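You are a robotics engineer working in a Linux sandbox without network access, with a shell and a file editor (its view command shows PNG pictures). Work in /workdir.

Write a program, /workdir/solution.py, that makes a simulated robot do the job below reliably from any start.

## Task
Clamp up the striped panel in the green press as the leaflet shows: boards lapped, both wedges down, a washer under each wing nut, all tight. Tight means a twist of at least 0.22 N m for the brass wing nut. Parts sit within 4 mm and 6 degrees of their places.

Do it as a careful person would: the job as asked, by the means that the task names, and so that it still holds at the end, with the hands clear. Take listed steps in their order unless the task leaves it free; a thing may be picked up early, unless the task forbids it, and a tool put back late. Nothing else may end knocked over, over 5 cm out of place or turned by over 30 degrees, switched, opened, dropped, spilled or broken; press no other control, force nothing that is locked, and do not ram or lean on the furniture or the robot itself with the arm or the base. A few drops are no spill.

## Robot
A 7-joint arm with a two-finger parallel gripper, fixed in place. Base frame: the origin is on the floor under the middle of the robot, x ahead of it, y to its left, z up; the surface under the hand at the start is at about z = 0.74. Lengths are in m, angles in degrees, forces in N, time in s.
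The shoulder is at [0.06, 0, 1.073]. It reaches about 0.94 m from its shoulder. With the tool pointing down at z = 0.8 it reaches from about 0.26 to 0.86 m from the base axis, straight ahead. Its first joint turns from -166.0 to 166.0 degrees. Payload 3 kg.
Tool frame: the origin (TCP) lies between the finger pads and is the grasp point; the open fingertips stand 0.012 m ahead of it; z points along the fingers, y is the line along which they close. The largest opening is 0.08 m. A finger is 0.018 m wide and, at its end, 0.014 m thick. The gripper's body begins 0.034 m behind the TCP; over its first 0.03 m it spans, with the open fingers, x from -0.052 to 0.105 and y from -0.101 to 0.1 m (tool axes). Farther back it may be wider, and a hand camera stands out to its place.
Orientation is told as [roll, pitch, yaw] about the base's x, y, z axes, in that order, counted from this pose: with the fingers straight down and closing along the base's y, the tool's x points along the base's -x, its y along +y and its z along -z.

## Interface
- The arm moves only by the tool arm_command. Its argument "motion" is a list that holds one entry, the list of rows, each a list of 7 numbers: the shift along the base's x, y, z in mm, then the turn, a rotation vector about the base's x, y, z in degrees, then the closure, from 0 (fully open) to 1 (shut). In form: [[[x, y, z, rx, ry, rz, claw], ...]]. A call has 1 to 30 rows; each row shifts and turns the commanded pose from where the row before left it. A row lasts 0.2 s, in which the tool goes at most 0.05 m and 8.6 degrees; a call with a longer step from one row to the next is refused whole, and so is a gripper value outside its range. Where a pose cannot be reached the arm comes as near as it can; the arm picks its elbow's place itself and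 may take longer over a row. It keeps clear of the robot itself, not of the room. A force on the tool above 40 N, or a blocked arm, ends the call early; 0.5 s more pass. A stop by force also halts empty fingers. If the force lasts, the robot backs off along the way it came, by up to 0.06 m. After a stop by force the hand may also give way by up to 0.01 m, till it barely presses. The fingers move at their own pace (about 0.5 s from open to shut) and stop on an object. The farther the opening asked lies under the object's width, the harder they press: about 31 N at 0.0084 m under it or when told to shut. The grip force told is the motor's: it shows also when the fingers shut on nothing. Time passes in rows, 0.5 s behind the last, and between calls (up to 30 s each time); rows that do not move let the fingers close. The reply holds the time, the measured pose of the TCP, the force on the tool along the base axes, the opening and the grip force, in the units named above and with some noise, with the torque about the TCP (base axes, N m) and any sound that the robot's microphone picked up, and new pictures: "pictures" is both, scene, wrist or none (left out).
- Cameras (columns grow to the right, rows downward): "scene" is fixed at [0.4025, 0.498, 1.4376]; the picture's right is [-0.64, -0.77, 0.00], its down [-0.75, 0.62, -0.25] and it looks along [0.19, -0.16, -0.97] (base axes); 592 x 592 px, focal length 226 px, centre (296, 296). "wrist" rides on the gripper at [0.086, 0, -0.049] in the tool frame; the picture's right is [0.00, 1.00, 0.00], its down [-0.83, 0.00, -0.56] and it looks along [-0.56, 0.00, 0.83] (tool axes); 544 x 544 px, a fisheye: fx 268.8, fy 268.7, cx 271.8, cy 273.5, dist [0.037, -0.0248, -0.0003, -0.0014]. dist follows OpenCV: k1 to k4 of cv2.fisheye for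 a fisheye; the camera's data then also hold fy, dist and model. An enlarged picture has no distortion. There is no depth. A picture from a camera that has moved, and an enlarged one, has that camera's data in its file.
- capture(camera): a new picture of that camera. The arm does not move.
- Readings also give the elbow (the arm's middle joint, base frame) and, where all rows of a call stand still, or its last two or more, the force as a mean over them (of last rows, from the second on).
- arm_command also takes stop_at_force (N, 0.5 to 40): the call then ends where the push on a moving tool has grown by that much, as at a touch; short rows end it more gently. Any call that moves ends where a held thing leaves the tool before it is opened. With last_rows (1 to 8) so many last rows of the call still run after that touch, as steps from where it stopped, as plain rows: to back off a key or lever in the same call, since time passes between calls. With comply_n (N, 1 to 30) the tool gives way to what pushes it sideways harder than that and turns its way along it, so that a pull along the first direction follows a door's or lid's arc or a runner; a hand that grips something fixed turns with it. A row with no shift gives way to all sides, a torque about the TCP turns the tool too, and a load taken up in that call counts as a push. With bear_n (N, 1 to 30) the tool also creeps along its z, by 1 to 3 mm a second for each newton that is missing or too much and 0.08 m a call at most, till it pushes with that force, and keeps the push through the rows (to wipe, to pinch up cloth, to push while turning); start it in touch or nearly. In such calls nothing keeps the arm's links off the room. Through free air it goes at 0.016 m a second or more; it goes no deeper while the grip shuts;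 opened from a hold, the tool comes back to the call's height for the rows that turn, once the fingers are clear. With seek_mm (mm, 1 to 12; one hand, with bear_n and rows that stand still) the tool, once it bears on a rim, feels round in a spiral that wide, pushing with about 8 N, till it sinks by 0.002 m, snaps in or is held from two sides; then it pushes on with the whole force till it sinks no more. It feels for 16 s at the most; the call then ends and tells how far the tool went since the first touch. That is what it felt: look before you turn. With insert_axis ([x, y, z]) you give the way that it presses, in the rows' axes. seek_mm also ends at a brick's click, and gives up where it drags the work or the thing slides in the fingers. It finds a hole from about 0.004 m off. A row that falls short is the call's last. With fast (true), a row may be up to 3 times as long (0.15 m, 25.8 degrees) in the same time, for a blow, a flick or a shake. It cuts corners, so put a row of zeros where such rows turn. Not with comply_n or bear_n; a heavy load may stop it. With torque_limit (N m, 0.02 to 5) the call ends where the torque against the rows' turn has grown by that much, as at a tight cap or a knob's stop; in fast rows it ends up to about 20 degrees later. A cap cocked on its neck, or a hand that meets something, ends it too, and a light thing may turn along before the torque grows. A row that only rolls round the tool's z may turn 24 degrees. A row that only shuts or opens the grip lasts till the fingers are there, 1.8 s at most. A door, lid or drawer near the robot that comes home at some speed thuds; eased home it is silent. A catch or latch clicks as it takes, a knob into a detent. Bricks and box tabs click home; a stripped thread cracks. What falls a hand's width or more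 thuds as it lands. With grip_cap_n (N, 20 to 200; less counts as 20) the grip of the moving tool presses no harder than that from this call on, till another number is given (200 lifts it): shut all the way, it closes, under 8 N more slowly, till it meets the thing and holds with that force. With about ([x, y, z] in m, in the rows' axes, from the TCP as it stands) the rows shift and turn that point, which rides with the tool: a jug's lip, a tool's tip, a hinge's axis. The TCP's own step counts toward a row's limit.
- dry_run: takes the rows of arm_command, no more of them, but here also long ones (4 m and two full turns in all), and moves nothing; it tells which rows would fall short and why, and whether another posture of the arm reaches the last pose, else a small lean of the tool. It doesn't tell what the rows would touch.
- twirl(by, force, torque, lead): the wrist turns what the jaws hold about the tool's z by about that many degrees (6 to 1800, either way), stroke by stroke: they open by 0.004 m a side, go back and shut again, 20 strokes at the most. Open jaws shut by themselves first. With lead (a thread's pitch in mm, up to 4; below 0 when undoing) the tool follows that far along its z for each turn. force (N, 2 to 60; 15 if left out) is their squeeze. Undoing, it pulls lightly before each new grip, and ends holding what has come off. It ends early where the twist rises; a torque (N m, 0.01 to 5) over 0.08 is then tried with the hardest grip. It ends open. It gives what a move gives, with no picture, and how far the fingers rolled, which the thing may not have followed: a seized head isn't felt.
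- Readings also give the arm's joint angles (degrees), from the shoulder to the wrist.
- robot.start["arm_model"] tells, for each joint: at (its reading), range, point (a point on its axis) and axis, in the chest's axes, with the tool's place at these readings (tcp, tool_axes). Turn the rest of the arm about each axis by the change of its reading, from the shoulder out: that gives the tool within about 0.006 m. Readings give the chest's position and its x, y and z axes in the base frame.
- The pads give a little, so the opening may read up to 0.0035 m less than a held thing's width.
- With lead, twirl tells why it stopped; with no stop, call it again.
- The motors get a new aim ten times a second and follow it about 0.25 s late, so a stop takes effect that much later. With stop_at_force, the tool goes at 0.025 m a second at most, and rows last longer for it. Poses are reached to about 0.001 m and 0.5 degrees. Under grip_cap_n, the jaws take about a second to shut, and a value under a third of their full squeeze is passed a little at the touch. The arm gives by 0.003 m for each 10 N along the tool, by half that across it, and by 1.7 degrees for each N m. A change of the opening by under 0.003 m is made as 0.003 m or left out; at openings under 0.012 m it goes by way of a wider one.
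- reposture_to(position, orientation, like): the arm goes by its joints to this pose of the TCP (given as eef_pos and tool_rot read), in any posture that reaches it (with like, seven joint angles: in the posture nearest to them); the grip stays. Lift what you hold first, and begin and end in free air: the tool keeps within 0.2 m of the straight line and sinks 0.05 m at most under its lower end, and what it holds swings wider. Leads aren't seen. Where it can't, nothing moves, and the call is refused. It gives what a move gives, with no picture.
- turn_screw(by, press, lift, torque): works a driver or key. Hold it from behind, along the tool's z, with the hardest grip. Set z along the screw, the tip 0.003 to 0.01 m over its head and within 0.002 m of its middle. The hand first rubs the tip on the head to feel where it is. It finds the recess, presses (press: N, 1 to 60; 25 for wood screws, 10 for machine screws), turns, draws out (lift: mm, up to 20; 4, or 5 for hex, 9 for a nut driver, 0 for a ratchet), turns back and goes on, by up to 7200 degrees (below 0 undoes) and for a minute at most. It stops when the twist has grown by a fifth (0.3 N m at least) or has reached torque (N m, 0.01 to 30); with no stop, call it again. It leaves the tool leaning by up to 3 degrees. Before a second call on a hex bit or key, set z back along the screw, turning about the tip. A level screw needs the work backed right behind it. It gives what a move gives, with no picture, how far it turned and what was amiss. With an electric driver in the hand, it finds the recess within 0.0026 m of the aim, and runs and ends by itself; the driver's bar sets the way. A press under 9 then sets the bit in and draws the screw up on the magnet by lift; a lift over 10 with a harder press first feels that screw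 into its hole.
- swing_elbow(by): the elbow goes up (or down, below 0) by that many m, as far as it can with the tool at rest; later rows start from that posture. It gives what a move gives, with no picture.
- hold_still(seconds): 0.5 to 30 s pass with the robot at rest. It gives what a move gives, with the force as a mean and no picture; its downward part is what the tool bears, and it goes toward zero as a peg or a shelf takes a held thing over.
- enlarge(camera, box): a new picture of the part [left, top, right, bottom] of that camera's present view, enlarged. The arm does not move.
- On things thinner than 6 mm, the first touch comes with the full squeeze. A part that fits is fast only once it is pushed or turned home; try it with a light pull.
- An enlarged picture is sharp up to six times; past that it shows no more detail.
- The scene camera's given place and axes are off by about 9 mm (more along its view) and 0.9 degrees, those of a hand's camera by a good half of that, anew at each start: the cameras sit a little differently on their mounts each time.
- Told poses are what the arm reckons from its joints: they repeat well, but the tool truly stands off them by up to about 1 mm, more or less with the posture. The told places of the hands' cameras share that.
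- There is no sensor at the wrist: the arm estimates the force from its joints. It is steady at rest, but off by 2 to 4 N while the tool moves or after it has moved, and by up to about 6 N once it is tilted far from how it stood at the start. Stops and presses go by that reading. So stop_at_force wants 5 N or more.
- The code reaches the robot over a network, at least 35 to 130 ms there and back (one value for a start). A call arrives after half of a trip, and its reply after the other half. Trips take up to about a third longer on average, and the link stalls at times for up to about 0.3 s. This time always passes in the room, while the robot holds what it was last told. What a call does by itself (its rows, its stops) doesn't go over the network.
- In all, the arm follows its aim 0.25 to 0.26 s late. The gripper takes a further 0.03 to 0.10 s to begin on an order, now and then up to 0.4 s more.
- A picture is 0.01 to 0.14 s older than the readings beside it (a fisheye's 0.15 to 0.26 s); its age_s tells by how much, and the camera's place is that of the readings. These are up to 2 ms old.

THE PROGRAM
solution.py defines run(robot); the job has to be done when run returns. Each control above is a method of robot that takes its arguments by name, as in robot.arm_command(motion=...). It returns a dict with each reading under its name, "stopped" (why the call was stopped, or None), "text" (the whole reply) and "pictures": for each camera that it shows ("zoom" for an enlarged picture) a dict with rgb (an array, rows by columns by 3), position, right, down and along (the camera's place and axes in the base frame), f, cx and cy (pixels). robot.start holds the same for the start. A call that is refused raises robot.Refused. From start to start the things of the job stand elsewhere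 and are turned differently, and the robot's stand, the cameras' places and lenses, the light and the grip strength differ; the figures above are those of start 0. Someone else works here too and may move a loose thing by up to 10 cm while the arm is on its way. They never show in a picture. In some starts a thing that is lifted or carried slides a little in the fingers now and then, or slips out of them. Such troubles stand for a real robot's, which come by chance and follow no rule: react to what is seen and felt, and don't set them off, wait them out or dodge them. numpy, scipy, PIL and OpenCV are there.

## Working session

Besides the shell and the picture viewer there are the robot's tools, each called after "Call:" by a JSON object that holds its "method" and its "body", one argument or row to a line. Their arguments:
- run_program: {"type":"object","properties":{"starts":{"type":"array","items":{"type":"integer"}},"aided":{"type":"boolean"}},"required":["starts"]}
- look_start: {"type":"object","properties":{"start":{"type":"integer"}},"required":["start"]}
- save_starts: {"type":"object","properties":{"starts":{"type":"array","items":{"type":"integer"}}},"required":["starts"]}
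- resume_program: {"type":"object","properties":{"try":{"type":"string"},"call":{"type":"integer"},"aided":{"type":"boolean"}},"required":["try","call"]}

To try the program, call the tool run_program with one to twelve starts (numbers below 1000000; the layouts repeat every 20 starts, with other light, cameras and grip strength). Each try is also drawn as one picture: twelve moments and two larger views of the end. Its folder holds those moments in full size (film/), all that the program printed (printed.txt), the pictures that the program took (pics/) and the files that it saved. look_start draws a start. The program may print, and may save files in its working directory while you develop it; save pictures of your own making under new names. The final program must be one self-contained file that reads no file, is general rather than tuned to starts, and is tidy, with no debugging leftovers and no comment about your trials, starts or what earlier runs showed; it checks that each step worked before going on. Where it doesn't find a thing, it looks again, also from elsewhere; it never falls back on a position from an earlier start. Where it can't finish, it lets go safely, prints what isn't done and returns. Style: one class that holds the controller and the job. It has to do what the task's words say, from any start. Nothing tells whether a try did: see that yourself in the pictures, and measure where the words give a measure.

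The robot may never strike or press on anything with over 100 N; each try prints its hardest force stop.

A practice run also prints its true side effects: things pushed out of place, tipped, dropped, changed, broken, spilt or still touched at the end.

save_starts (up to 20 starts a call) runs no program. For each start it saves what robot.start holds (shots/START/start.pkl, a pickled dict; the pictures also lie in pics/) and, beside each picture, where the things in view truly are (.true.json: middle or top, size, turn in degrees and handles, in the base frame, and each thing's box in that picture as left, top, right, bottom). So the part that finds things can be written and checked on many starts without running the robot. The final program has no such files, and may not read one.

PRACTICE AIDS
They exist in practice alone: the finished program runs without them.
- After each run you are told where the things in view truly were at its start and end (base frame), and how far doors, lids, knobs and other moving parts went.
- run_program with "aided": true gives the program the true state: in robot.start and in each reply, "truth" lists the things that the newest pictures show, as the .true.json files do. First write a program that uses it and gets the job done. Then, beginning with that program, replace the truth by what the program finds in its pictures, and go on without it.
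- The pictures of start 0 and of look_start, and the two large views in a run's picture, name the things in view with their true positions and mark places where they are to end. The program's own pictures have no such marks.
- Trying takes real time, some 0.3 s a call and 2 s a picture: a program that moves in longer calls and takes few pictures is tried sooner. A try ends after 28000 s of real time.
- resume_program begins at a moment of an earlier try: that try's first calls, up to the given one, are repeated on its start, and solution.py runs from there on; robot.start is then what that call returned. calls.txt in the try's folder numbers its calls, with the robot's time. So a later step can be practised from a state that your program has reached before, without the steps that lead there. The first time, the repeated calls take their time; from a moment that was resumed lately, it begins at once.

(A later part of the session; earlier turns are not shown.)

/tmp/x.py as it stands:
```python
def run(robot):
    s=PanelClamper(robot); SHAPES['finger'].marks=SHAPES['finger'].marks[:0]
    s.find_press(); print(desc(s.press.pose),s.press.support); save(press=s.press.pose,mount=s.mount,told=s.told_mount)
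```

```bash
cd /workdir && ls src dev && wc -l src/* && cat dev/build.sh dev/hook.py dev/ed.py dev/off.py dev/full.py
```

```text
dev:
build.sh
cal.pkl
collect.py
data.py
ed.py
full.py
hook.py
lib.py
meas.py
mont.py
off.py
show.py
src4
xlib.py

src:
a_geometry.py
b_vision.py
c_motion.py
d_find.py
e_arm.py
f_stock.py
g_handle.py
h_job.py
z_run.py
  309 src/a_geometry.py
  231 src/b_vision.py
  120 src/c_motion.py
  274 src/d_find.py
  186 src/e_arm.py
  111 src/f_stock.py
  356 src/g_handle.py
  216 src/h_job.py
    4 src/z_run.py
 1807 total
#!/bin/sh
# build.sh            -> final solution.py ; build.sh x.py -> with dev hook and x.py's run()
cd /workdir
if [ -n "$1" ]; then cat src/[a-y]_*.py dev/hook.py "$@" > solution.py; else cat src/[a-z]_*.py > solution.py; fi
python3 -m py_compile solution.py


import pickle as _pk, time as _tm, os as _os, traceback as _tb
cv2.setNumThreads(1)
np.set_printoptions(precision=2,suppress=True,linewidth=170)
LOG=[]; NOTES=[]; CALLS=[0]; KEYS={'stopped','text','time_s','eef_pos','tool_rot','force','ft_torque','gripper_width','gripper_force','joint angles','elbow','chest position','chest axes','pictures'}
def desc(T): return f"{T[:3,3]*1e3} {Rotation.from_matrix(T[:3,:3]).as_euler('xyz',degrees=True).round(1)}"
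class Counting:
    def __init__(s,r): s._r=r
    def __getattr__(s,n):
        a=getattr(s._r,n)
        if n in('start','Refused'): return a
        def f(**k):
            CALLS[0]+=1; r=a(**k)
            if r.get('stopped'): print('   [%d] %s stopped: %s'%(CALLS[0],n,r['stopped']),r.get('eef_pos'),r.get('force'),r.get('ft_torque'),r.get('gripper_width'))
            if set(r)-KEYS: print('   [%d] extra:'%CALLS[0],{k:r[k] for k in set(r)-KEYS})
            return r
        return f
def _wrap(name,after=None,before=None):
    old=getattr(PanelClamper,name)
    def f(self,*a,**k):
        t=_tm.process_time(); b=before(self,*a,**k) if before else None
        r=old(self,*a,**k)
        if after: after(self,r,b,_tm.process_time()-t,*a,**k)
        return r
    setattr(PanelClamper,name,f)
def _lk(self,v,b,t,*a,**k):
    LOG.append(SimpleNamespace(**{k:x for k,x in vars(v).items() if k in('f','centre','tool','camera','opening')},jpg=cv2.imencode('.jpg',v.rgb[...,::-1],[1,94])[1],tag=getattr(self,'tag',''),call=CALLS[0],parts=[]))
_wrap('look',_lk)
def _mark(*parts): LOG[-1].parts+=[(p.kind,p.pose.copy()) for p in parts]
def _tag(t):
    def f(self,*a,**k): self.tag=t if isinstance(t,str) else t(self,*a,**k)
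    return f
def P(self,T): return desc(inverse(self.press.pose)@T)
_N={}
_identify=identify
def identify(group,rough,levels,views,others):
    p=_identify(group,rough,levels,views,others); _N.clear(); _N.update(rough=rough,levels=levels,others=[(o.kind,o.pose) for o in others],part=p); return p
_fit=fit; FITS=[]
def fit(part,*a,**k):
    r=_fit(part,*a,**k); FITS.append(part); del FITS[:-20]; return r
def _ex(self,r,b,t,name,rough):
    n=dict(_N); p=n.pop('part'); p=r or p; NOTES.append(dict(n,name=name,tag=self.tag,kind=p.kind,pose=p.pose,support=p.support,walnut=p.walnut))
    print(f'[{CALLS[0]}]',self.tag,p.kind,'W' if p.walnut else '',P(self,p.pose),'sup %.2f'%p.support,np.array([x.merit for x in FITS[-8::2]]) if hasattr(p,'merit') else '','cpu %.1f'%t,'' if r else 'REJECTED')
_wrap('examine',_ex,_tag(lambda s,name,rough:f'{name}{len(NOTES)}'))
_wrap('survey',None,_tag(lambda s,*a:f'survey{CALLS[0]}'))
_wrap('find_press',lambda s,*a:print('press',desc(s.press.pose),'%.2f'%s.press.support),_tag('press'))
_wrap('find_press_again',None,_tag('press2'))
_wrap('locate_leaflet',lambda s,*a:print('leaflet',[(P(s,f.pose),round(f.support,2)) for f in s.furniture]),_tag('leaflet'))
def _sa(self,r,b,t,part): _mark(part); print(f'  [{CALLS[0]}] again',(part.pose-b)[:3,3]*1e3,'rot %.1f'%np.degrees(Rotation.from_matrix(part.pose[:3,:3]@b[:3,:3].T).magnitude()),'sup %.2f'%part.support)
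def _sab(self,part): self.tag='again'; return part.pose.copy()
_wrap('see_again',_sa,_sab)
def _ih(self,r,b,t):
    p=self.held; _mark(p); d=p.in_hand@p.grip.pose; print(f'  [{CALLS[0]}] in hand',d[:3,3]*1e3,Rotation.from_matrix(d[:3,:3]).as_rotvec(degrees=True),'sup',np.array([x.support for x in FITS[-4:]]),'open %.1f'%(self.opening*1e3),'SLID' if p.taken_as is not b else '')
def _ihb(s): s.tag='hand'; return s.held.taken_as
_wrap('see_in_hand',_ih,_ihb)
def _dr(self,r,b,t,view,*a,**k):
    q=view.tool[:3,3]; LOG[-1].parts.append(('press',self.press.pose)); print('     press moved',(apply(inverse(b),q)-apply(inverse(self.press.pose),q))[:2]*1e3,'sup %.2f'%FITS[-1].support)
_wrap('follow_press',_dr,lambda s,*a,**k:s.press.pose.copy())
def _sp(self,r,b,t,part,goal,*a,**k): _mark(part); print(f'  [{CALLS[0]}] placed',part.kind,P(self,part.pose),'sup %.2f'%part.support,'' if r else 'NOT OK')
_wrap('see_placed',_sp,_tag('placed'))
def _pl(self,r,b,t,part,*a,**k): print('  plan',part.kind,P(self,part.pose),'none' if r is None else f'grip {desc(r.grip.pose)} slack {r.slack*1e3:.1f} drop {r.drop*1e3:.1f} risk {r.risk:.1f} cost {r.cost:.1f} to {P(self,r.goal)}','cpu %.1f'%t)
_wrap('plan',_pl)
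def _sn(self,r,b,t,nut): _mark(nut); print(f'    [{CALLS[0]}] nut gap %.2f'%(r*1e3),'yaw off %.0f'%wrapped(heading(nut.pose[:3,0])-b,180),'sup %.2f %.2f'%(nut.support,FITS[-1].support),'washer z %.2f'%((inverse(self.press.pose)@FITS[-1].pose)[2,3]*1e3))
def _snb(s,nut): s.tag='nut'; return heading(nut.pose[:3,0])
_wrap('see_nut',_sn,_snb)
def _st(t): return lambda s,r,*a,**k: print(f'    [{CALLS[0]}] {t}',r if isinstance(r,(bool,np.bool_)) else '',P(s,s.tool),np.array(s.reading['force']),'Tz %.2f'%s.reading['ft_torque'][2],'open %.1f'%(s.opening*1e3))
for _n in('twist','insert','close_panel'): _wrap(_n,_st(_n))
_wrap('press_wedge',lambda s,r,b,t,w: print('  wedge',r,desc(w.seat)))
_wrap('install',lambda s,r,*a,**k: checkpoint(s,r.kind))
_wrap('get_ready',lambda s,r,*a,**k: checkpoint(s,'stock '+str({n:s.missing(n) for n in FAMILIES if s.missing(n)})))
def _slim(x):
    if isinstance(x,list): return [_slim(y) for y in x]
    if isinstance(x,SimpleNamespace) and hasattr(x,'kind'): return SimpleNamespace(**{k:v for k,v in vars(x).items() if k not in('shape','rivals')})
    return x
def _fat(x):
    if isinstance(x,list): return [_fat(y) for y in x]
    if isinstance(x,SimpleNamespace) and hasattr(x,'kind'): x.shape=SHAPES[x.kind]; x.number=next(NUMBERS)
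    return x
T0=_tm.time()
def checkpoint(s,name=''):
    d={k:_slim(v) for k,v in vars(s).items() if k not in('robot','reading')}; d['lens']={k:v for k,v in s.lens.items() if k!='rgb'}
    d['reading']={k:v for k,v in s.reading.items() if k!='pictures'}
    _pk.dump(d,open(f'ck_{CALLS[0]}.pkl','wb')); print(f'== call {CALLS[0]} t={s.reading["time_s"]:.0f} cpu={_tm.process_time():.0f} real={_tm.time()-T0:.0f}',name)
def restore(robot,run,call,at=None):
    s=PanelClamper.__new__(PanelClamper)
    for k,v in _pk.load(open(f'/workdir/runs/{run}/ck_{call}.pkl','rb')).items(): setattr(s,k,_fat(v))
    s.robot=Counting(robot); CALLS[0]=at or call
    if 'eef_pos' in robot.start: s.reading=robot.start
    return s
def save(s=None,**more):
    if s is not None and s.press: more.update(press=s.press.pose,mount=s.mount,furniture=[(f.kind,f.pose) for f in s.furniture])
    _pk.dump(dict(views=LOG,notes=NOTES,**more),open('log.pkl','wb'))
import glob
def F(k): return glob.glob(f'/workdir/src/{k}_*.py')[0] if len(k)==1 else k
def sub(f,a,b,n=1):
    f=F(f); s=open(f).read(); assert s.count(a)==1 or (n==0 and a in s),(f,s.count(a),a); open(f,'w').write(s.replace(a,b))
def swap(f,name,new):
    """replace a whole def (module level or method) by new text ('' deletes it)"""
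    import re
    f=F(f); s=open(f).read(); m=re.search(r'^( *)def '+name+r'\(',s,re.M); ind=len(m.group(1))
    e=re.compile(r'\n+(?= {0,%d}\S)|\n*\Z'%ind).search(s,s.index('\n',m.end()))
    open(f,'w').write(s[:m.start()]+new.strip('\n')+s[e.start():] if new else s[:m.start()]+s[e.end():])
# offline: exec this, then s=offline(run,call)
import glob,sys,time
exec(compile(''.join(open(f).read() for f in sorted(glob.glob('/workdir/src/[a-y]_*.py')))+open('/workdir/dev/hook.py').read(),'all','exec'))
def offline(run,call): return restore(SimpleNamespace(start={}),run,call)
def run(robot):
    s=PanelClamper(Counting(robot))
    try: s.work()
    except Exception: print(_tb.format_exc())
    finally: checkpoint(s,'end'); save(s)
```

```bash
cd /workdir && cat src/a_geometry.py src/b_vision.py
```

```text
"""Clamps up the striped panel in the green press, in the order of the leaflet.

Every part is found by fitting its shape to pictures of the wrist camera, is looked at again in
the fingers, and is checked in its place before the next one is fetched. Lengths are in m unless
they are multiplied by MM; poses are 4 x 4 matrices in the base frame.
"""
from bisect import bisect_left
from contextlib import suppress
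from copy import copy
from itertools import count, product
from types import SimpleNamespace

import cv2
import numpy as np
from scipy.optimize import least_squares
from scipy.spatial import ConvexHull
from scipy.spatial.transform import Rotation

MM = 1e-3
UP = np.array([0.0, 0.0, 1.0])
FINGERS_DOWN = np.diag([-1.0, 1.0, -1.0])
BENCH_Z = 0.74
MAT_Z = BENCH_Z + 0.008
WASHER_BAR_Z = MAT_Z + 0.008
FULL_OPENING = 0.08
FINGERTIP = 0.012


# ---------------------------------------------------------------- poses

def pose(position=(0, 0, 0), rotation=np.eye(3)):
    result = np.eye(4)
    result[:3, :3], result[:3, 3] = rotation, position
    return result


def turn(axis, degrees):
    return Rotation.from_rotvec(np.asarray(axis, float) * degrees, degrees=True).as_matrix()


def unit(vector):
    return vector / np.maximum(np.linalg.norm(vector, axis=-1, keepdims=True), 1e-12)


def apply(frame, points):
    return np.asarray(points) @ frame[:3, :3].T + frame[:3, 3]


def inverse(frame):
    return pose(-frame[:3, :3].T @ frame[:3, 3], frame[:3, :3].T)


def shifted(frame, shift):
    return pose(frame[:3, 3] + shift, frame[:3, :3])


def nudged(frame, step):
    """The frame moved by a shift and a rotation vector, both in its own axes."""
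    return frame @ pose(step[:3], Rotation.from_rotvec(step[3:]).as_matrix())


def heading(vector):
    return np.degrees(np.arctan2(vector[1], vector[0]))


def wrapped(degrees, period=360):
    return (degrees + period / 2) % period - period / 2


def angle_between(first, second):
    return np.degrees(np.arccos(np.clip(unit(first) @ unit(second), -1, 1)))


def rotation_between(first, second):
    return turn(unit(np.cross(first, second)), angle_between(first, second))


def tool_axes(yaw, pitch=0.0):
    """Fingers down and the camera looking along yaw; pitch above 0 lifts the camera's side."""
    return turn(UP, yaw) @ turn((0, 1, 0), pitch) @ FINGERS_DOWN


# ---------------------------------------------------------------- shapes (corners in mm)

def block(xs, ys, zs, bevel=0.0, along=2):
    """A box; the bevel runs round its section as seen along the given axis."""
    corners = []
    for signs in np.ndindex(2, 2, 2):
        corner = np.array([span[side] for span, side in zip((xs, ys, zs), signs)], float)
        for axis in {0, 1, 2} - {along}:
            corners.append(corner + np.eye(3)[axis] * bevel * (1 - 2 * signs[axis]))
    return np.unique(corners, axis=0)


def capped_block(xs, ys, height, bevel=0.8):
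    """A box that stands on z = 0, with a bevel round its top."""
    inner = [(low + bevel, high - bevel) for low, high in (xs, ys)]
    return np.vstack([block(xs, ys, (0, height - bevel)), block(*inner, (height, height))])


def lathe(profile, x=0.0, y=0.0, sides=32):
    angles = np.linspace(0, 2 * np.pi, sides, endpoint=False)
    return np.vstack([np.c_[x + r * np.cos(angles), y + r * np.sin(angles), np.full(sides, z)]
                      for r, z in profile])


def prism(profile, half_width):
    return np.array([(x, y, z) for x, z in profile for y in (-half_width, half_width)], float)


def make_shape(pieces, spacing, creased=(), holes=(), most_per_edge=200):
    """A union of convex pieces, with the edge points that a camera may see of it.

    An edge point is a row: place, direction, the normals of its two faces, whether it also shows as
    a crease, and the length (mm) it stands for. Holes are (x, y, z, radius, side) circles across z.
    """
    corners = [np.asarray(piece) * MM for piece in pieces]
    hulls = [ConvexHull(piece) for piece in corners]
    planes = [np.unique(hull.equations.round(7), axis=0) for hull in hulls]
    rows = []
    for index, (points, hull) in enumerate(zip(corners, hulls)):
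        own = []
        normals = hull.equations[:, :3]
        for face, neighbours in enumerate(hull.neighbors):
            for apex, other in enumerate(neighbours):
                flatness = normals[face] @ normals[other]
                if other < face or flatness > 0.99999:
                    continue
                start, end = points[np.delete(hull.simplices[face], apex)]
                length = np.linalg.norm(end - start) / MM
                number = min(int(length / spacing + 0.7), most_per_edge)
                crease = index in creased and flatness < 0.6
                own += [[*(start + (end - start) * (k + 0.5) / number), *unit(end - start),
                         *normals[face], *normals[other], crease, length / number] for k in range(number)]
        own = np.array(own)
        for other, faces in enumerate(planes):
            if other != index:
                gap = (own[:, :3] @ faces[:, :3].T + faces[:, 3]).max(1)
                on_floor = (own[:, 2] < 0.1 * MM) & (corners[other][:, 2].max() < 0.1 * MM)
                own = own[(gap > 0.3 * MM) | (on_floor & (own[:, 2] > -0.1 * MM) & (index > other))]
        rows.append(own)
    for x, y, z, radius, side in holes:
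        for angle in np.linspace(0, 2 * np.pi, 24, endpoint=False):
            out = np.array([np.cos(angle), np.sin(angle), 0])
            place = (np.array([x, y, z]) + radius * out) * MM
            rows.append([[*place, *np.cross(UP, out), 0, 0, side, 0, 0, side, True, radius * np.pi / 12]])
    every = np.vstack(corners)
    edges = np.vstack(rows)
    return SimpleNamespace(corners=corners, planes=planes, edges=edges, points=every,
                           skin=np.vstack([every, edges[:, :3]]),
                           boxes=[(piece.min(0), piece.max(0)) for piece in corners],
                           radius=np.linalg.norm(every, axis=1).max())


STUDS = np.array([(x, y, 62) for x in (132, -132) for y in (56, -56)]) * MM


def press_shape():
    """Origin in the middle of the base's top, x from the fence to the wedge block."""
    pieces = [block((-155, 155), (-95, 95), (-20, 0)),
              capped_block((-100.2, 100.2), (81, 93.2), 21.5),
              capped_block((-100.2, 100.2), (-93.2, -81), 21.5),
              capped_block((-115.4, -101.2), (-40.2, 40.2), 25.8),
              capped_block((109.5, 120.2), (-42.2, 42.2), 25.8)]
    pieces += [capped_block((102, 113), ys, 25.8)
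               for ys in ((-42.2, -33.5), (-10.5, 10.5), (33.5, 42.2))]
    pieces += [lathe([(4, 0), (4, 60), (3.2, 61.8)], x, y, 24) for x, y, _ in STUDS / MM]
    return make_shape(pieces, 2.5)


def board_shape(overhang, tongue):
    """The overhang is on top toward -x, the tongue below toward +x."""
    def slab(stands_out, cut_back):
        end = 11.8 if cut_back else 18
        profile = [(-18, stands_out), (-18 + stands_out, 0), (-18, 5.8), (-16.9, 6.85),
                   (end - 1.1, 6.85), (end, 5.8), (end, 0)]
        return prism(profile, 79.5)
    return make_shape([slab(overhang, tongue), -slab(tongue, overhang)], 0.6, creased=(0, 1),
                      most_per_edge=24)


def wedge_shape():
    """Stands along z, the narrow end down, and tapers across x."""
    def section(inset):
        half = [(10.15 - inset, -26 + inset), (12.45 - inset, 12), (12.65 - inset, 26 - inset)]
        return half + [(-x, z) for x, z in half]
    return make_shape([np.vstack([prism(section(0), 9.9), prism(section(1.1), 11)])], 1.5)


def nut_shape():
    """Origin in the middle of the hub, the wings up and along x."""
    wing = np.array([(7, -4.2), (13.6, -2.2), (19.5, 6.5), (20.1, 12.8), (17.5, 16.1), (12, 16.1),
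                     (6.9, 5.5)])
    pieces = [lathe([(9.55, -5.5), (9.55, 5.5)]), prism(wing, 2.37), prism(wing * (-1, 1), 2.37)]
    return make_shape(pieces, 1.2, creased=(0,),
                      holes=[(0, 0, 5.5 * side, 4.15, side) for side in (1, -1)])


def finger_shape():
    """The finger on the +y side, its pad's face on y = 0. Its edges are those of its front."""
    shape = make_shape([block((-9, 9), (0, 14.4), (-7.5, 12)),
                        [(x, y, z) for x in (-10, 10) for y, z in ((7, -6), (15, -6), (14, -26), (27, -26))],
                        block((-11, 11), (14, 28), (-36, -24))], 2.0)
    tip = [(8.8, y, 10.05, 0, 1, 0) for y in np.arange(1.5, 13, 0.25)]
    sides = [(8.8, y, z, 0, 0, 1) for y in (9.36, 14.35) for z in np.arange(-3, 7, 0.25)]
    shape.marks = np.array(tip + sides) * (MM, MM, MM, 1, 1, 1)
    return shape


SHAPES = {
    "finger": finger_shape(),
    "palm": make_shape([block((-30, 20), (-101, 101), (-70, -34))], 50),
    "body": make_shape([block((-32, 32), (-101, 101), (-130, -34)),
                        block((-54, -20), (-50, 50), (-130, -45)),
                        block((30, 103), (-50, 50), (-130, -52))], 6),
    "wrist": make_shape([lathe([(40, -62), (70, -25), (70, 25), (40, 62)], sides=10)], 12),
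    "washer bars": make_shape([lathe([(24, -8), (24, -2)], sides=8)], 6),
    "wall": make_shape([block((0, 300), (-900, 900), (0, 900))], 900),
    "leaflet": make_shape([prism([(0, 7), (3, 5), (153, 263), (150, 265)], 210)], 6),
    "mat": make_shape([block((-125, 125), (-165, 165), (-8, 0))], 6),
    "press": press_shape(),
    "caul": make_shape([block((-144.7, 144.7), (-11, 11), (-8, 8), 0.5, along=0)], 1.0, creased=(0,),
                       holes=[(x, 0, 7.6 * side, 4.7, side) for x in (-132, 132) for side in (1, -1)],
                       most_per_edge=50),
    "first board": board_shape(overhang=False, tongue=True),
    "lapped board": board_shape(overhang=True, tongue=True),
    "last board": board_shape(overhang=True, tongue=False),
    "wedge": wedge_shape(),
    "washer": make_shape([lathe([(12.1, -2), (12.1, 2)], sides=48)], 1.2, creased=(0,),
                         holes=[(0, 0, 2 * side, 4.35, side) for side in (1, -1)]),
    "nut": nut_shape(),
}

NUMBERS = count()


def thing(kind, frame, **more):
    return SimpleNamespace(number=next(NUMBERS), kind=kind, shape=SHAPES[kind], pose=frame, **more)


def gap_between(first, second, most=0.02):
    """About how far two parts are apart, up to a most; below 0 where they overlap."""
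    if np.linalg.norm(first.pose[:3, 3] - second.pose[:3, 3]) > first.shape.radius + second.shape.radius + most:
        return most
    for one, other in ((first, second), (second, first)):
        points = apply(inverse(other.pose) @ one.pose, one.shape.skin)
        least, greatest = points.min(0), points.max(0)
        for faces, (low, high) in zip(other.shape.planes, other.shape.boxes):
            if (least < high + most).all() and (greatest > low - most).all():
                beyond = np.maximum(low - points, points - high)
                near = beyond.max(1) < most
                if near.any():
                    outside = np.linalg.norm(np.maximum(beyond[near], 0), axis=1)
                    inside = (points[near] @ faces[:, :3].T + faces[:, 3]).max(1)
                    most = min(most, np.where(outside > 0, np.maximum(inside, outside), inside).min())
                    if most <= 0:
                        return most
    return most


def lowest(part):
    return apply(part.pose, part.shape.points)[:, 2].min()


def height_under(position, parts):
    """The height of the highest surface of the bench or of these parts at a position."""
    height = BENCH_Z
    for part in parts:
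        start = apply(inverse(part.pose), (*position[:2], 0))
        for faces in part.shape.planes:
            rise, room = faces[:, :3] @ part.pose[2, :3], -faces[:, 3] - faces[:, :3] @ start
            top = (room[rise > 0.01] / rise[rise > 0.01]).min()
            if (rise * top < room + 0.1 * MM).all():
                height = max(height, top)
    return height


# ---------------------------------------------------------------- the arm

def arm_frames(model, joints):
    """The joints' points and axes, and the tool's pose, in the chest's axes."""
    frame, points, axes = np.eye(4), [], []
    for point, axis, change in zip(model["point"], model["axis"], joints - model["at"]):
        points.append(apply(frame, point))
        axes.append(frame[:3, :3] @ axis)
        rotation = cv2.Rodrigues(axis * np.radians(change))[0]
        frame = frame @ pose(point - rotation @ point, rotation)
    return np.array(points), np.array(axes), frame @ model["tool"]


def solve_joints(model, target):
    """The elbow-up joint angles that give a tool pose in the chest's axes, or None."""
    low, high = model["range"].T
    azimuth = heading(target[:3, 3] - model["point"][0])
    upright = rotation_between(target[:3, 2], -UP) @ target[:3, :3]
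    roll = wrapped(azimuth - heading(-upright[:, 0]) - (low[6] + high[6]) / 2) + (low[6] + high[6]) / 2
    joints = np.array([azimuth, 15, 0, 115, 0, 50, roll], float)
    ease = np.array([1, 1, 0.15, 1, 1, 1, 1])
    for _ in range(40):
        points, axes, tool = arm_frames(model, joints)
        spin = cv2.Rodrigues(target[:3, :3] @ tool[:3, :3].T)[0].ravel()
        error = np.r_[target[:3, 3] - tool[:3, 3], 0.3 * spin]
        if np.linalg.norm(error) < 0.3 * MM:
            return joints
        jacobian = np.c_[np.cross(axes, tool[:3, 3] - points), 0.3 * axes].T * ease
        step = np.degrees(ease * (jacobian.T @ np.linalg.solve(
            jacobian @ jacobian.T + 1e-4 * np.eye(6), error)))
        joints = np.clip(joints + step * min(1, 25 / np.abs(step).max()), low + 3, high - 3)
    return None


# ---------------------------------------------------------------- pictures

COLOUR_AXES = np.array([[0.233, 1.5, -1.25], [0.233, 0, 2.5], [0.233, -1.5, -1.25]], np.float32)


def camera_pose(picture):
    axes = np.array([picture["right"], picture["down"], picture["along"]]).T
    return pose(picture["position"], Rotation.from_matrix(axes).as_matrix())


def picture_pixels(picture, local):
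    """Where points given in a camera's own axes show in its picture, fisheye or not."""
    off_axis = np.maximum(np.linalg.norm(local[..., :2], axis=-1, keepdims=True), 1e-9)
    angle = np.arctan2(off_axis, local[..., 2:])
    if "dist" in picture:
        radius = angle * np.polyval([*picture["dist"][::-1], 1], angle ** 2)
    else:
        radius = np.tan(np.minimum(angle, 1.5))
    return local[..., :2] / off_axis * radius * picture["f"] + (picture["cx"], picture["cy"])


def make_view(picture, tool, mount, opening):
    """An enlarged picture of the wrist camera, with the hand's state when it was taken."""
    soft = np.sqrt(cv2.GaussianBlur(picture["rgb"].astype(np.float32), (0, 0), 0.7) + 4)
    return SimpleNamespace(rgb=picture["rgb"], colours=soft @ COLOUR_AXES, f=picture["f"],
                           centre=np.array([picture["cx"], picture["cy"]]) - 0.5,
                           foreground=np.zeros(soft.shape[:2], np.float32),
                           tool=tool, camera=tool @ mount, opening=opening)


def pixels(view, local):
    return local[..., :2] / np.maximum(local[..., 2:], MM) * view.f + view.centre


def project(view, points):
    return pixels(view, apply(inverse(view.camera), points))


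def sample(image, where, outside=None):
    where = where.astype(np.float32)
    border = cv2.BORDER_REPLICATE if outside is None else cv2.BORDER_CONSTANT
    return cv2.remap(image, where[..., 0], where[..., 1], cv2.INTER_LINEAR, borderMode=border,
                     borderValue=(outside or 0,) * 4)


def hand_parts(tool, opening, behind="palm"):
    """The fingers, and behind them the palm as the camera sees it or the hand's whole body."""
    fingers = [thing("finger", tool @ pose((0, side * opening / 2, 0), np.diag([1, side, 1])))
               for side in (1, -1)]
    return fingers + [thing(behind, tool)]


def hidden(points, eye, part, margin):
    """Which points lie behind a part, grown by the margin, as seen from the eye."""
    back = inverse(part.pose)
    points, eye = apply(back, points), apply(back, eye)
    result = np.zeros(len(points), bool)
    for faces in part.shape.planes:
        start = points @ faces[:, :3].T + faces[:, 3] - margin
        end = faces[:, :3] @ eye + faces[:, 3] - margin
        crossing = start / np.where(start == end, 1e-12, start - end)
        enters = np.where(end < start, crossing, 0).max(1)
        leaves = np.where(end >= start, crossing, 1).min(1)
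        result |= np.maximum(enters, 0) < np.minimum(leaves, 1)
    return result


def in_picture(part, edges, view):
    where = project(view, apply(part.pose, edges[:, :3]))
    return edges[((where > 6) & (where < len(view.rgb) - 7)).all(1)]


def outline_edges(part, view):
    """The rows of a part's edges that are outlines or creases from where the camera is."""
    edges = part.shape.edges
    to_eye = apply(inverse(part.pose), view.camera[:3, 3]) - edges[:, :3]
    first, second = ((edges[:, k:k + 3] * to_eye).sum(1) > 0 for k in (6, 9))
    return edges[(first != second) | (first & (edges[:, 12] > 0))]


def visible_edges(part, view, others=()):
    """The outlines and creases that neither the part itself, the hand nor the others hide."""
    edges = in_picture(part, outline_edges(part, view), view)
    for other in [part, *hand_parts(view.tool, view.opening), *others]:
        margin = -0.5 * MM if other is part else 0.3 * MM
        edges = edges[~hidden(apply(part.pose, edges[:, :3]), view.camera[:3, 3], other, margin)]
    return edges


def silhouette(view, parts):
    mask = np.zeros(view.rgb.shape[:2], np.uint8)
    for part in parts:
        for corners in part.shape.corners:
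            where = np.clip(project(view, apply(part.pose, corners)), -9000, 9000)
            cv2.fillConvexPoly(mask, cv2.convexHull(where.round().astype(np.int32)), 1)
    return mask


def find_edges(view, where, normals, reach):
    """For each pixel, the offset along its normal to the likeliest edge, and that edge's strength."""
    offsets = np.linspace(-reach - 1, reach + 1, int(4 * min(reach, 8)) + 5)
    lines = where[:, None] + normals[:, None] * offsets[:, None]
    across = normals[:, None, ::-1] * (1.5, -1.5)
    profile = sum(sample(view.colours, lines + k * across) for k in (-1, 0, 1)) / 3
    slope = np.linalg.norm(profile[:, 2:] - profile[:, :-2], axis=2)
    left, middle, right, offsets = slope[:, :-2], slope[:, 1:-1], slope[:, 2:], offsets[2:-2]
    merit = np.where((middle >= left) & (middle >= right), middle, 0)
    merit = np.sqrt(merit) * np.exp(-0.6 * (offsets / reach) ** 2)
    best = np.arange(len(where)), merit.argmax(1)
    bend = np.minimum(left[best] - 2 * middle[best] + right[best], -1e-6)
    fine = np.clip((left[best] - right[best]) / bend / 2, -1, 1) * (offsets[1] - offsets[0])
    return offsets[best[1]] + fine, np.where(merit[best] > 0, middle[best], 0)


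def edge_equations(part, view, edges, reach):
    """For a part's edge points: pixel offsets and lengths, how clear they are, and their slopes
    by the part's pose and by the camera's."""
    relative = inverse(view.camera) @ part.pose
    local = apply(relative, edges[:, :3])
    where = pixels(view, local)
    along = pixels(view, apply(relative, edges[:, :3] + edges[:, 3:6] * MM)) - where
    normals = unit(along)[:, ::-1] * (-1, 1)
    offsets, strength = find_edges(view, where, normals, reach)
    slope = np.c_[normals, -(normals * local[:, :2]).sum(1) / local[:, 2]] * view.f / local[:, 2:]
    own = slope @ relative[:3, :3]
    return (offsets, np.linalg.norm(along, axis=1) * edges[:, 13], np.clip(strength / 0.6 - 0.3, 0, 1),
            np.c_[own, np.cross(edges[:, :3], own)], -np.c_[slope, np.cross(local, slope)])


def spread(millimetres, degrees):
    return np.r_[np.broadcast_to(millimetres, 3) * MM, np.radians(np.broadcast_to(degrees, 3))]


ARM_PLAY = spread(0.35, 0.1)
EXACT = np.full(6, 1e-7)
LW = 0.7


def fit(part, views, others=(), reach=6, doubt=spread(10, 20), play=ARM_PLAY, mount_doubt=EXACT,
        with_fingers=False, axes=np.eye(3)):
    """Moves a part's pose till its edges lie on those of the views.

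    The edges are sought within reach (mm) at first. Doubt is how far the pose may be off in the
    given axes, play how far each view's pose and mount_doubt how far the camera's mount. Sets
    part.support, the share of its edges that were found, and returns the mount's correction.
    """
    limits = np.r_[doubt, mount_doubt, np.tile(play, len(views))]
    state, part.support = np.zeros(len(limits)), 0.0
    for share in (1, 0.7, 0.45, 0.25, 0.12, 0, 0):
        equations, found = [], []
        to_own = np.kron(np.eye(2), part.pose[:3, :3].T @ axes)
        for index, told in enumerate(views):
            own = slice(12 + 6 * index, 18 + 6 * index)
            for target in [part, *hand_parts(told.tool, told.opening)[:2 * with_fingers]]:
                distance = max(np.linalg.norm(told.camera[:3, 3] - target.pose[:3, 3]), 0.08)
                width = np.clip(share * reach * MM * told.f / distance, 2, 40)
                view = copy(told)
                view.camera = nudged(told.camera, state[6:12] + state[own] * (target is part))
                edges = (visible_edges(part, view, others) if target is part
                         else in_picture(target, target.shape.marks, view))
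                if len(edges) == 0:
                    continue
                offsets, lengths, weights, by_part, by_camera = edge_equations(target, view, edges, width)
                rows = np.zeros((len(edges), len(state)))
                rows[:, 6:12] = by_camera
                if target is part:
                    rows[:, :6], rows[:, own] = by_part @ to_own, by_camera
                    near = np.exp(-(offsets / max(1, 0.3 * MM * view.f / distance)) ** 2)
                    found.append((weights * near, lengths))
                equations.append((rows, offsets, weights, np.full(len(edges), max(0.5, width / 4))))
        if not found:
            return np.zeros(6)
        rows, offsets, weights, widths = map(np.concatenate, zip(*equations))
        step = np.zeros(len(state))
        for _ in range(4):
            weighted = rows.T * weights / (widths ** 2 + (offsets - rows @ step) ** 2) / 10
            step = np.linalg.solve(weighted @ rows + np.diag(limits ** -2.0),
                                   weighted @ offsets - state / limits ** 2)
        state += step
        part.pose = nudged(part.pose, to_own @ step[:6])
    hits, lengths = map(np.concatenate, zip(*found))
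    part.support = np.average(hits, weights=lengths ** LW + 1e-9)
    return state[6:12]


def edge_field(view, blur):
    """Per pixel, the doubled direction of its edge, and the outward slope of the foreground."""
    across, down = (cv2.Sobel(view.colours, -1, *order) / 8 for order in ((1, 0), (0, 1)))
    power = (across ** 2 + down ** 2).sum(2)
    channels = [(across ** 2 - down ** 2).sum(2) / (power + 0.1) / 3,
                2 * (across * down).sum(2) / (power + 0.1) / 3]
    channels += [-cv2.Sobel(view.foreground, -1, *order) / 8 for order in ((1, 0), (0, 1))]
    return cv2.GaussianBlur(np.dstack(channels), (0, 0), blur)


def search(guesses, views, shifts, step, others=None):
    """Shifts each guess to where its outline best meets the views' edges; best guesses first.

    The shifts lie about step (mm) apart. What hides the edges is only heeded if others is given.
    """
    scales = [view.f / np.linalg.norm(view.camera[:3, 3] - guesses[0].pose[:3, 3]) for view in views]
    fields = [edge_field(view, max(1.0, 0.6 * step * MM * scale)) for view, scale in zip(views, scales)]
    for guess in guesses:
        scores = np.zeros(len(shifts))
        for view, field in zip(views, fields):
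            edges = outline_edges(guess, view) if others is None else visible_edges(guess, view, others)
            thinning = 1 + len(edges) // 120
            edges = edges[::thinning]
            if len(edges) == 0:
                continue
            relative = inverse(view.camera) @ guess.pose
            local = apply(relative, edges[:, :3])
            along, outward = (pixels(view, apply(relative, edges[:, :3] + way * MM)) - pixels(view, local)
                              for way in (edges[:, 3:6], edges[:, 6:9] + edges[:, 9:12]))
            nx, ny = (unit(along)[:, ::-1] * (-1, 1)).T
            side = np.sign(nx * outward[:, 0] + ny * outward[:, 1]) * (edges[:, 12] == 0)
            wanted = np.c_[nx * nx - ny * ny, 2 * nx * ny, nx * side, ny * side]
            wanted *= np.linalg.norm(along, axis=1, keepdims=True) * thinning
            where = pixels(view, (shifts @ view.camera[:3, :3])[:, None].astype(np.float32)
                           + local.astype(np.float32))
            scores += sample(field, where, 0).reshape(len(shifts), -1) @ wanted.ravel()
        guess.pose, guess.score = shifted(guess.pose, shifts[scores.argmax()]), scores.max()
    return sorted(guesses, key=lambda guess: -guess.score)


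def lattice(reaches, step):
    """Shifts on a grid of step mm, out to the reaches (mm) along x, y and z."""
    ticks = [np.arange(-(reach // step), reach // step + 1) * step for reach in reaches]
    return np.stack(np.meshgrid(*ticks), -1).reshape(-1, 3) * MM
```

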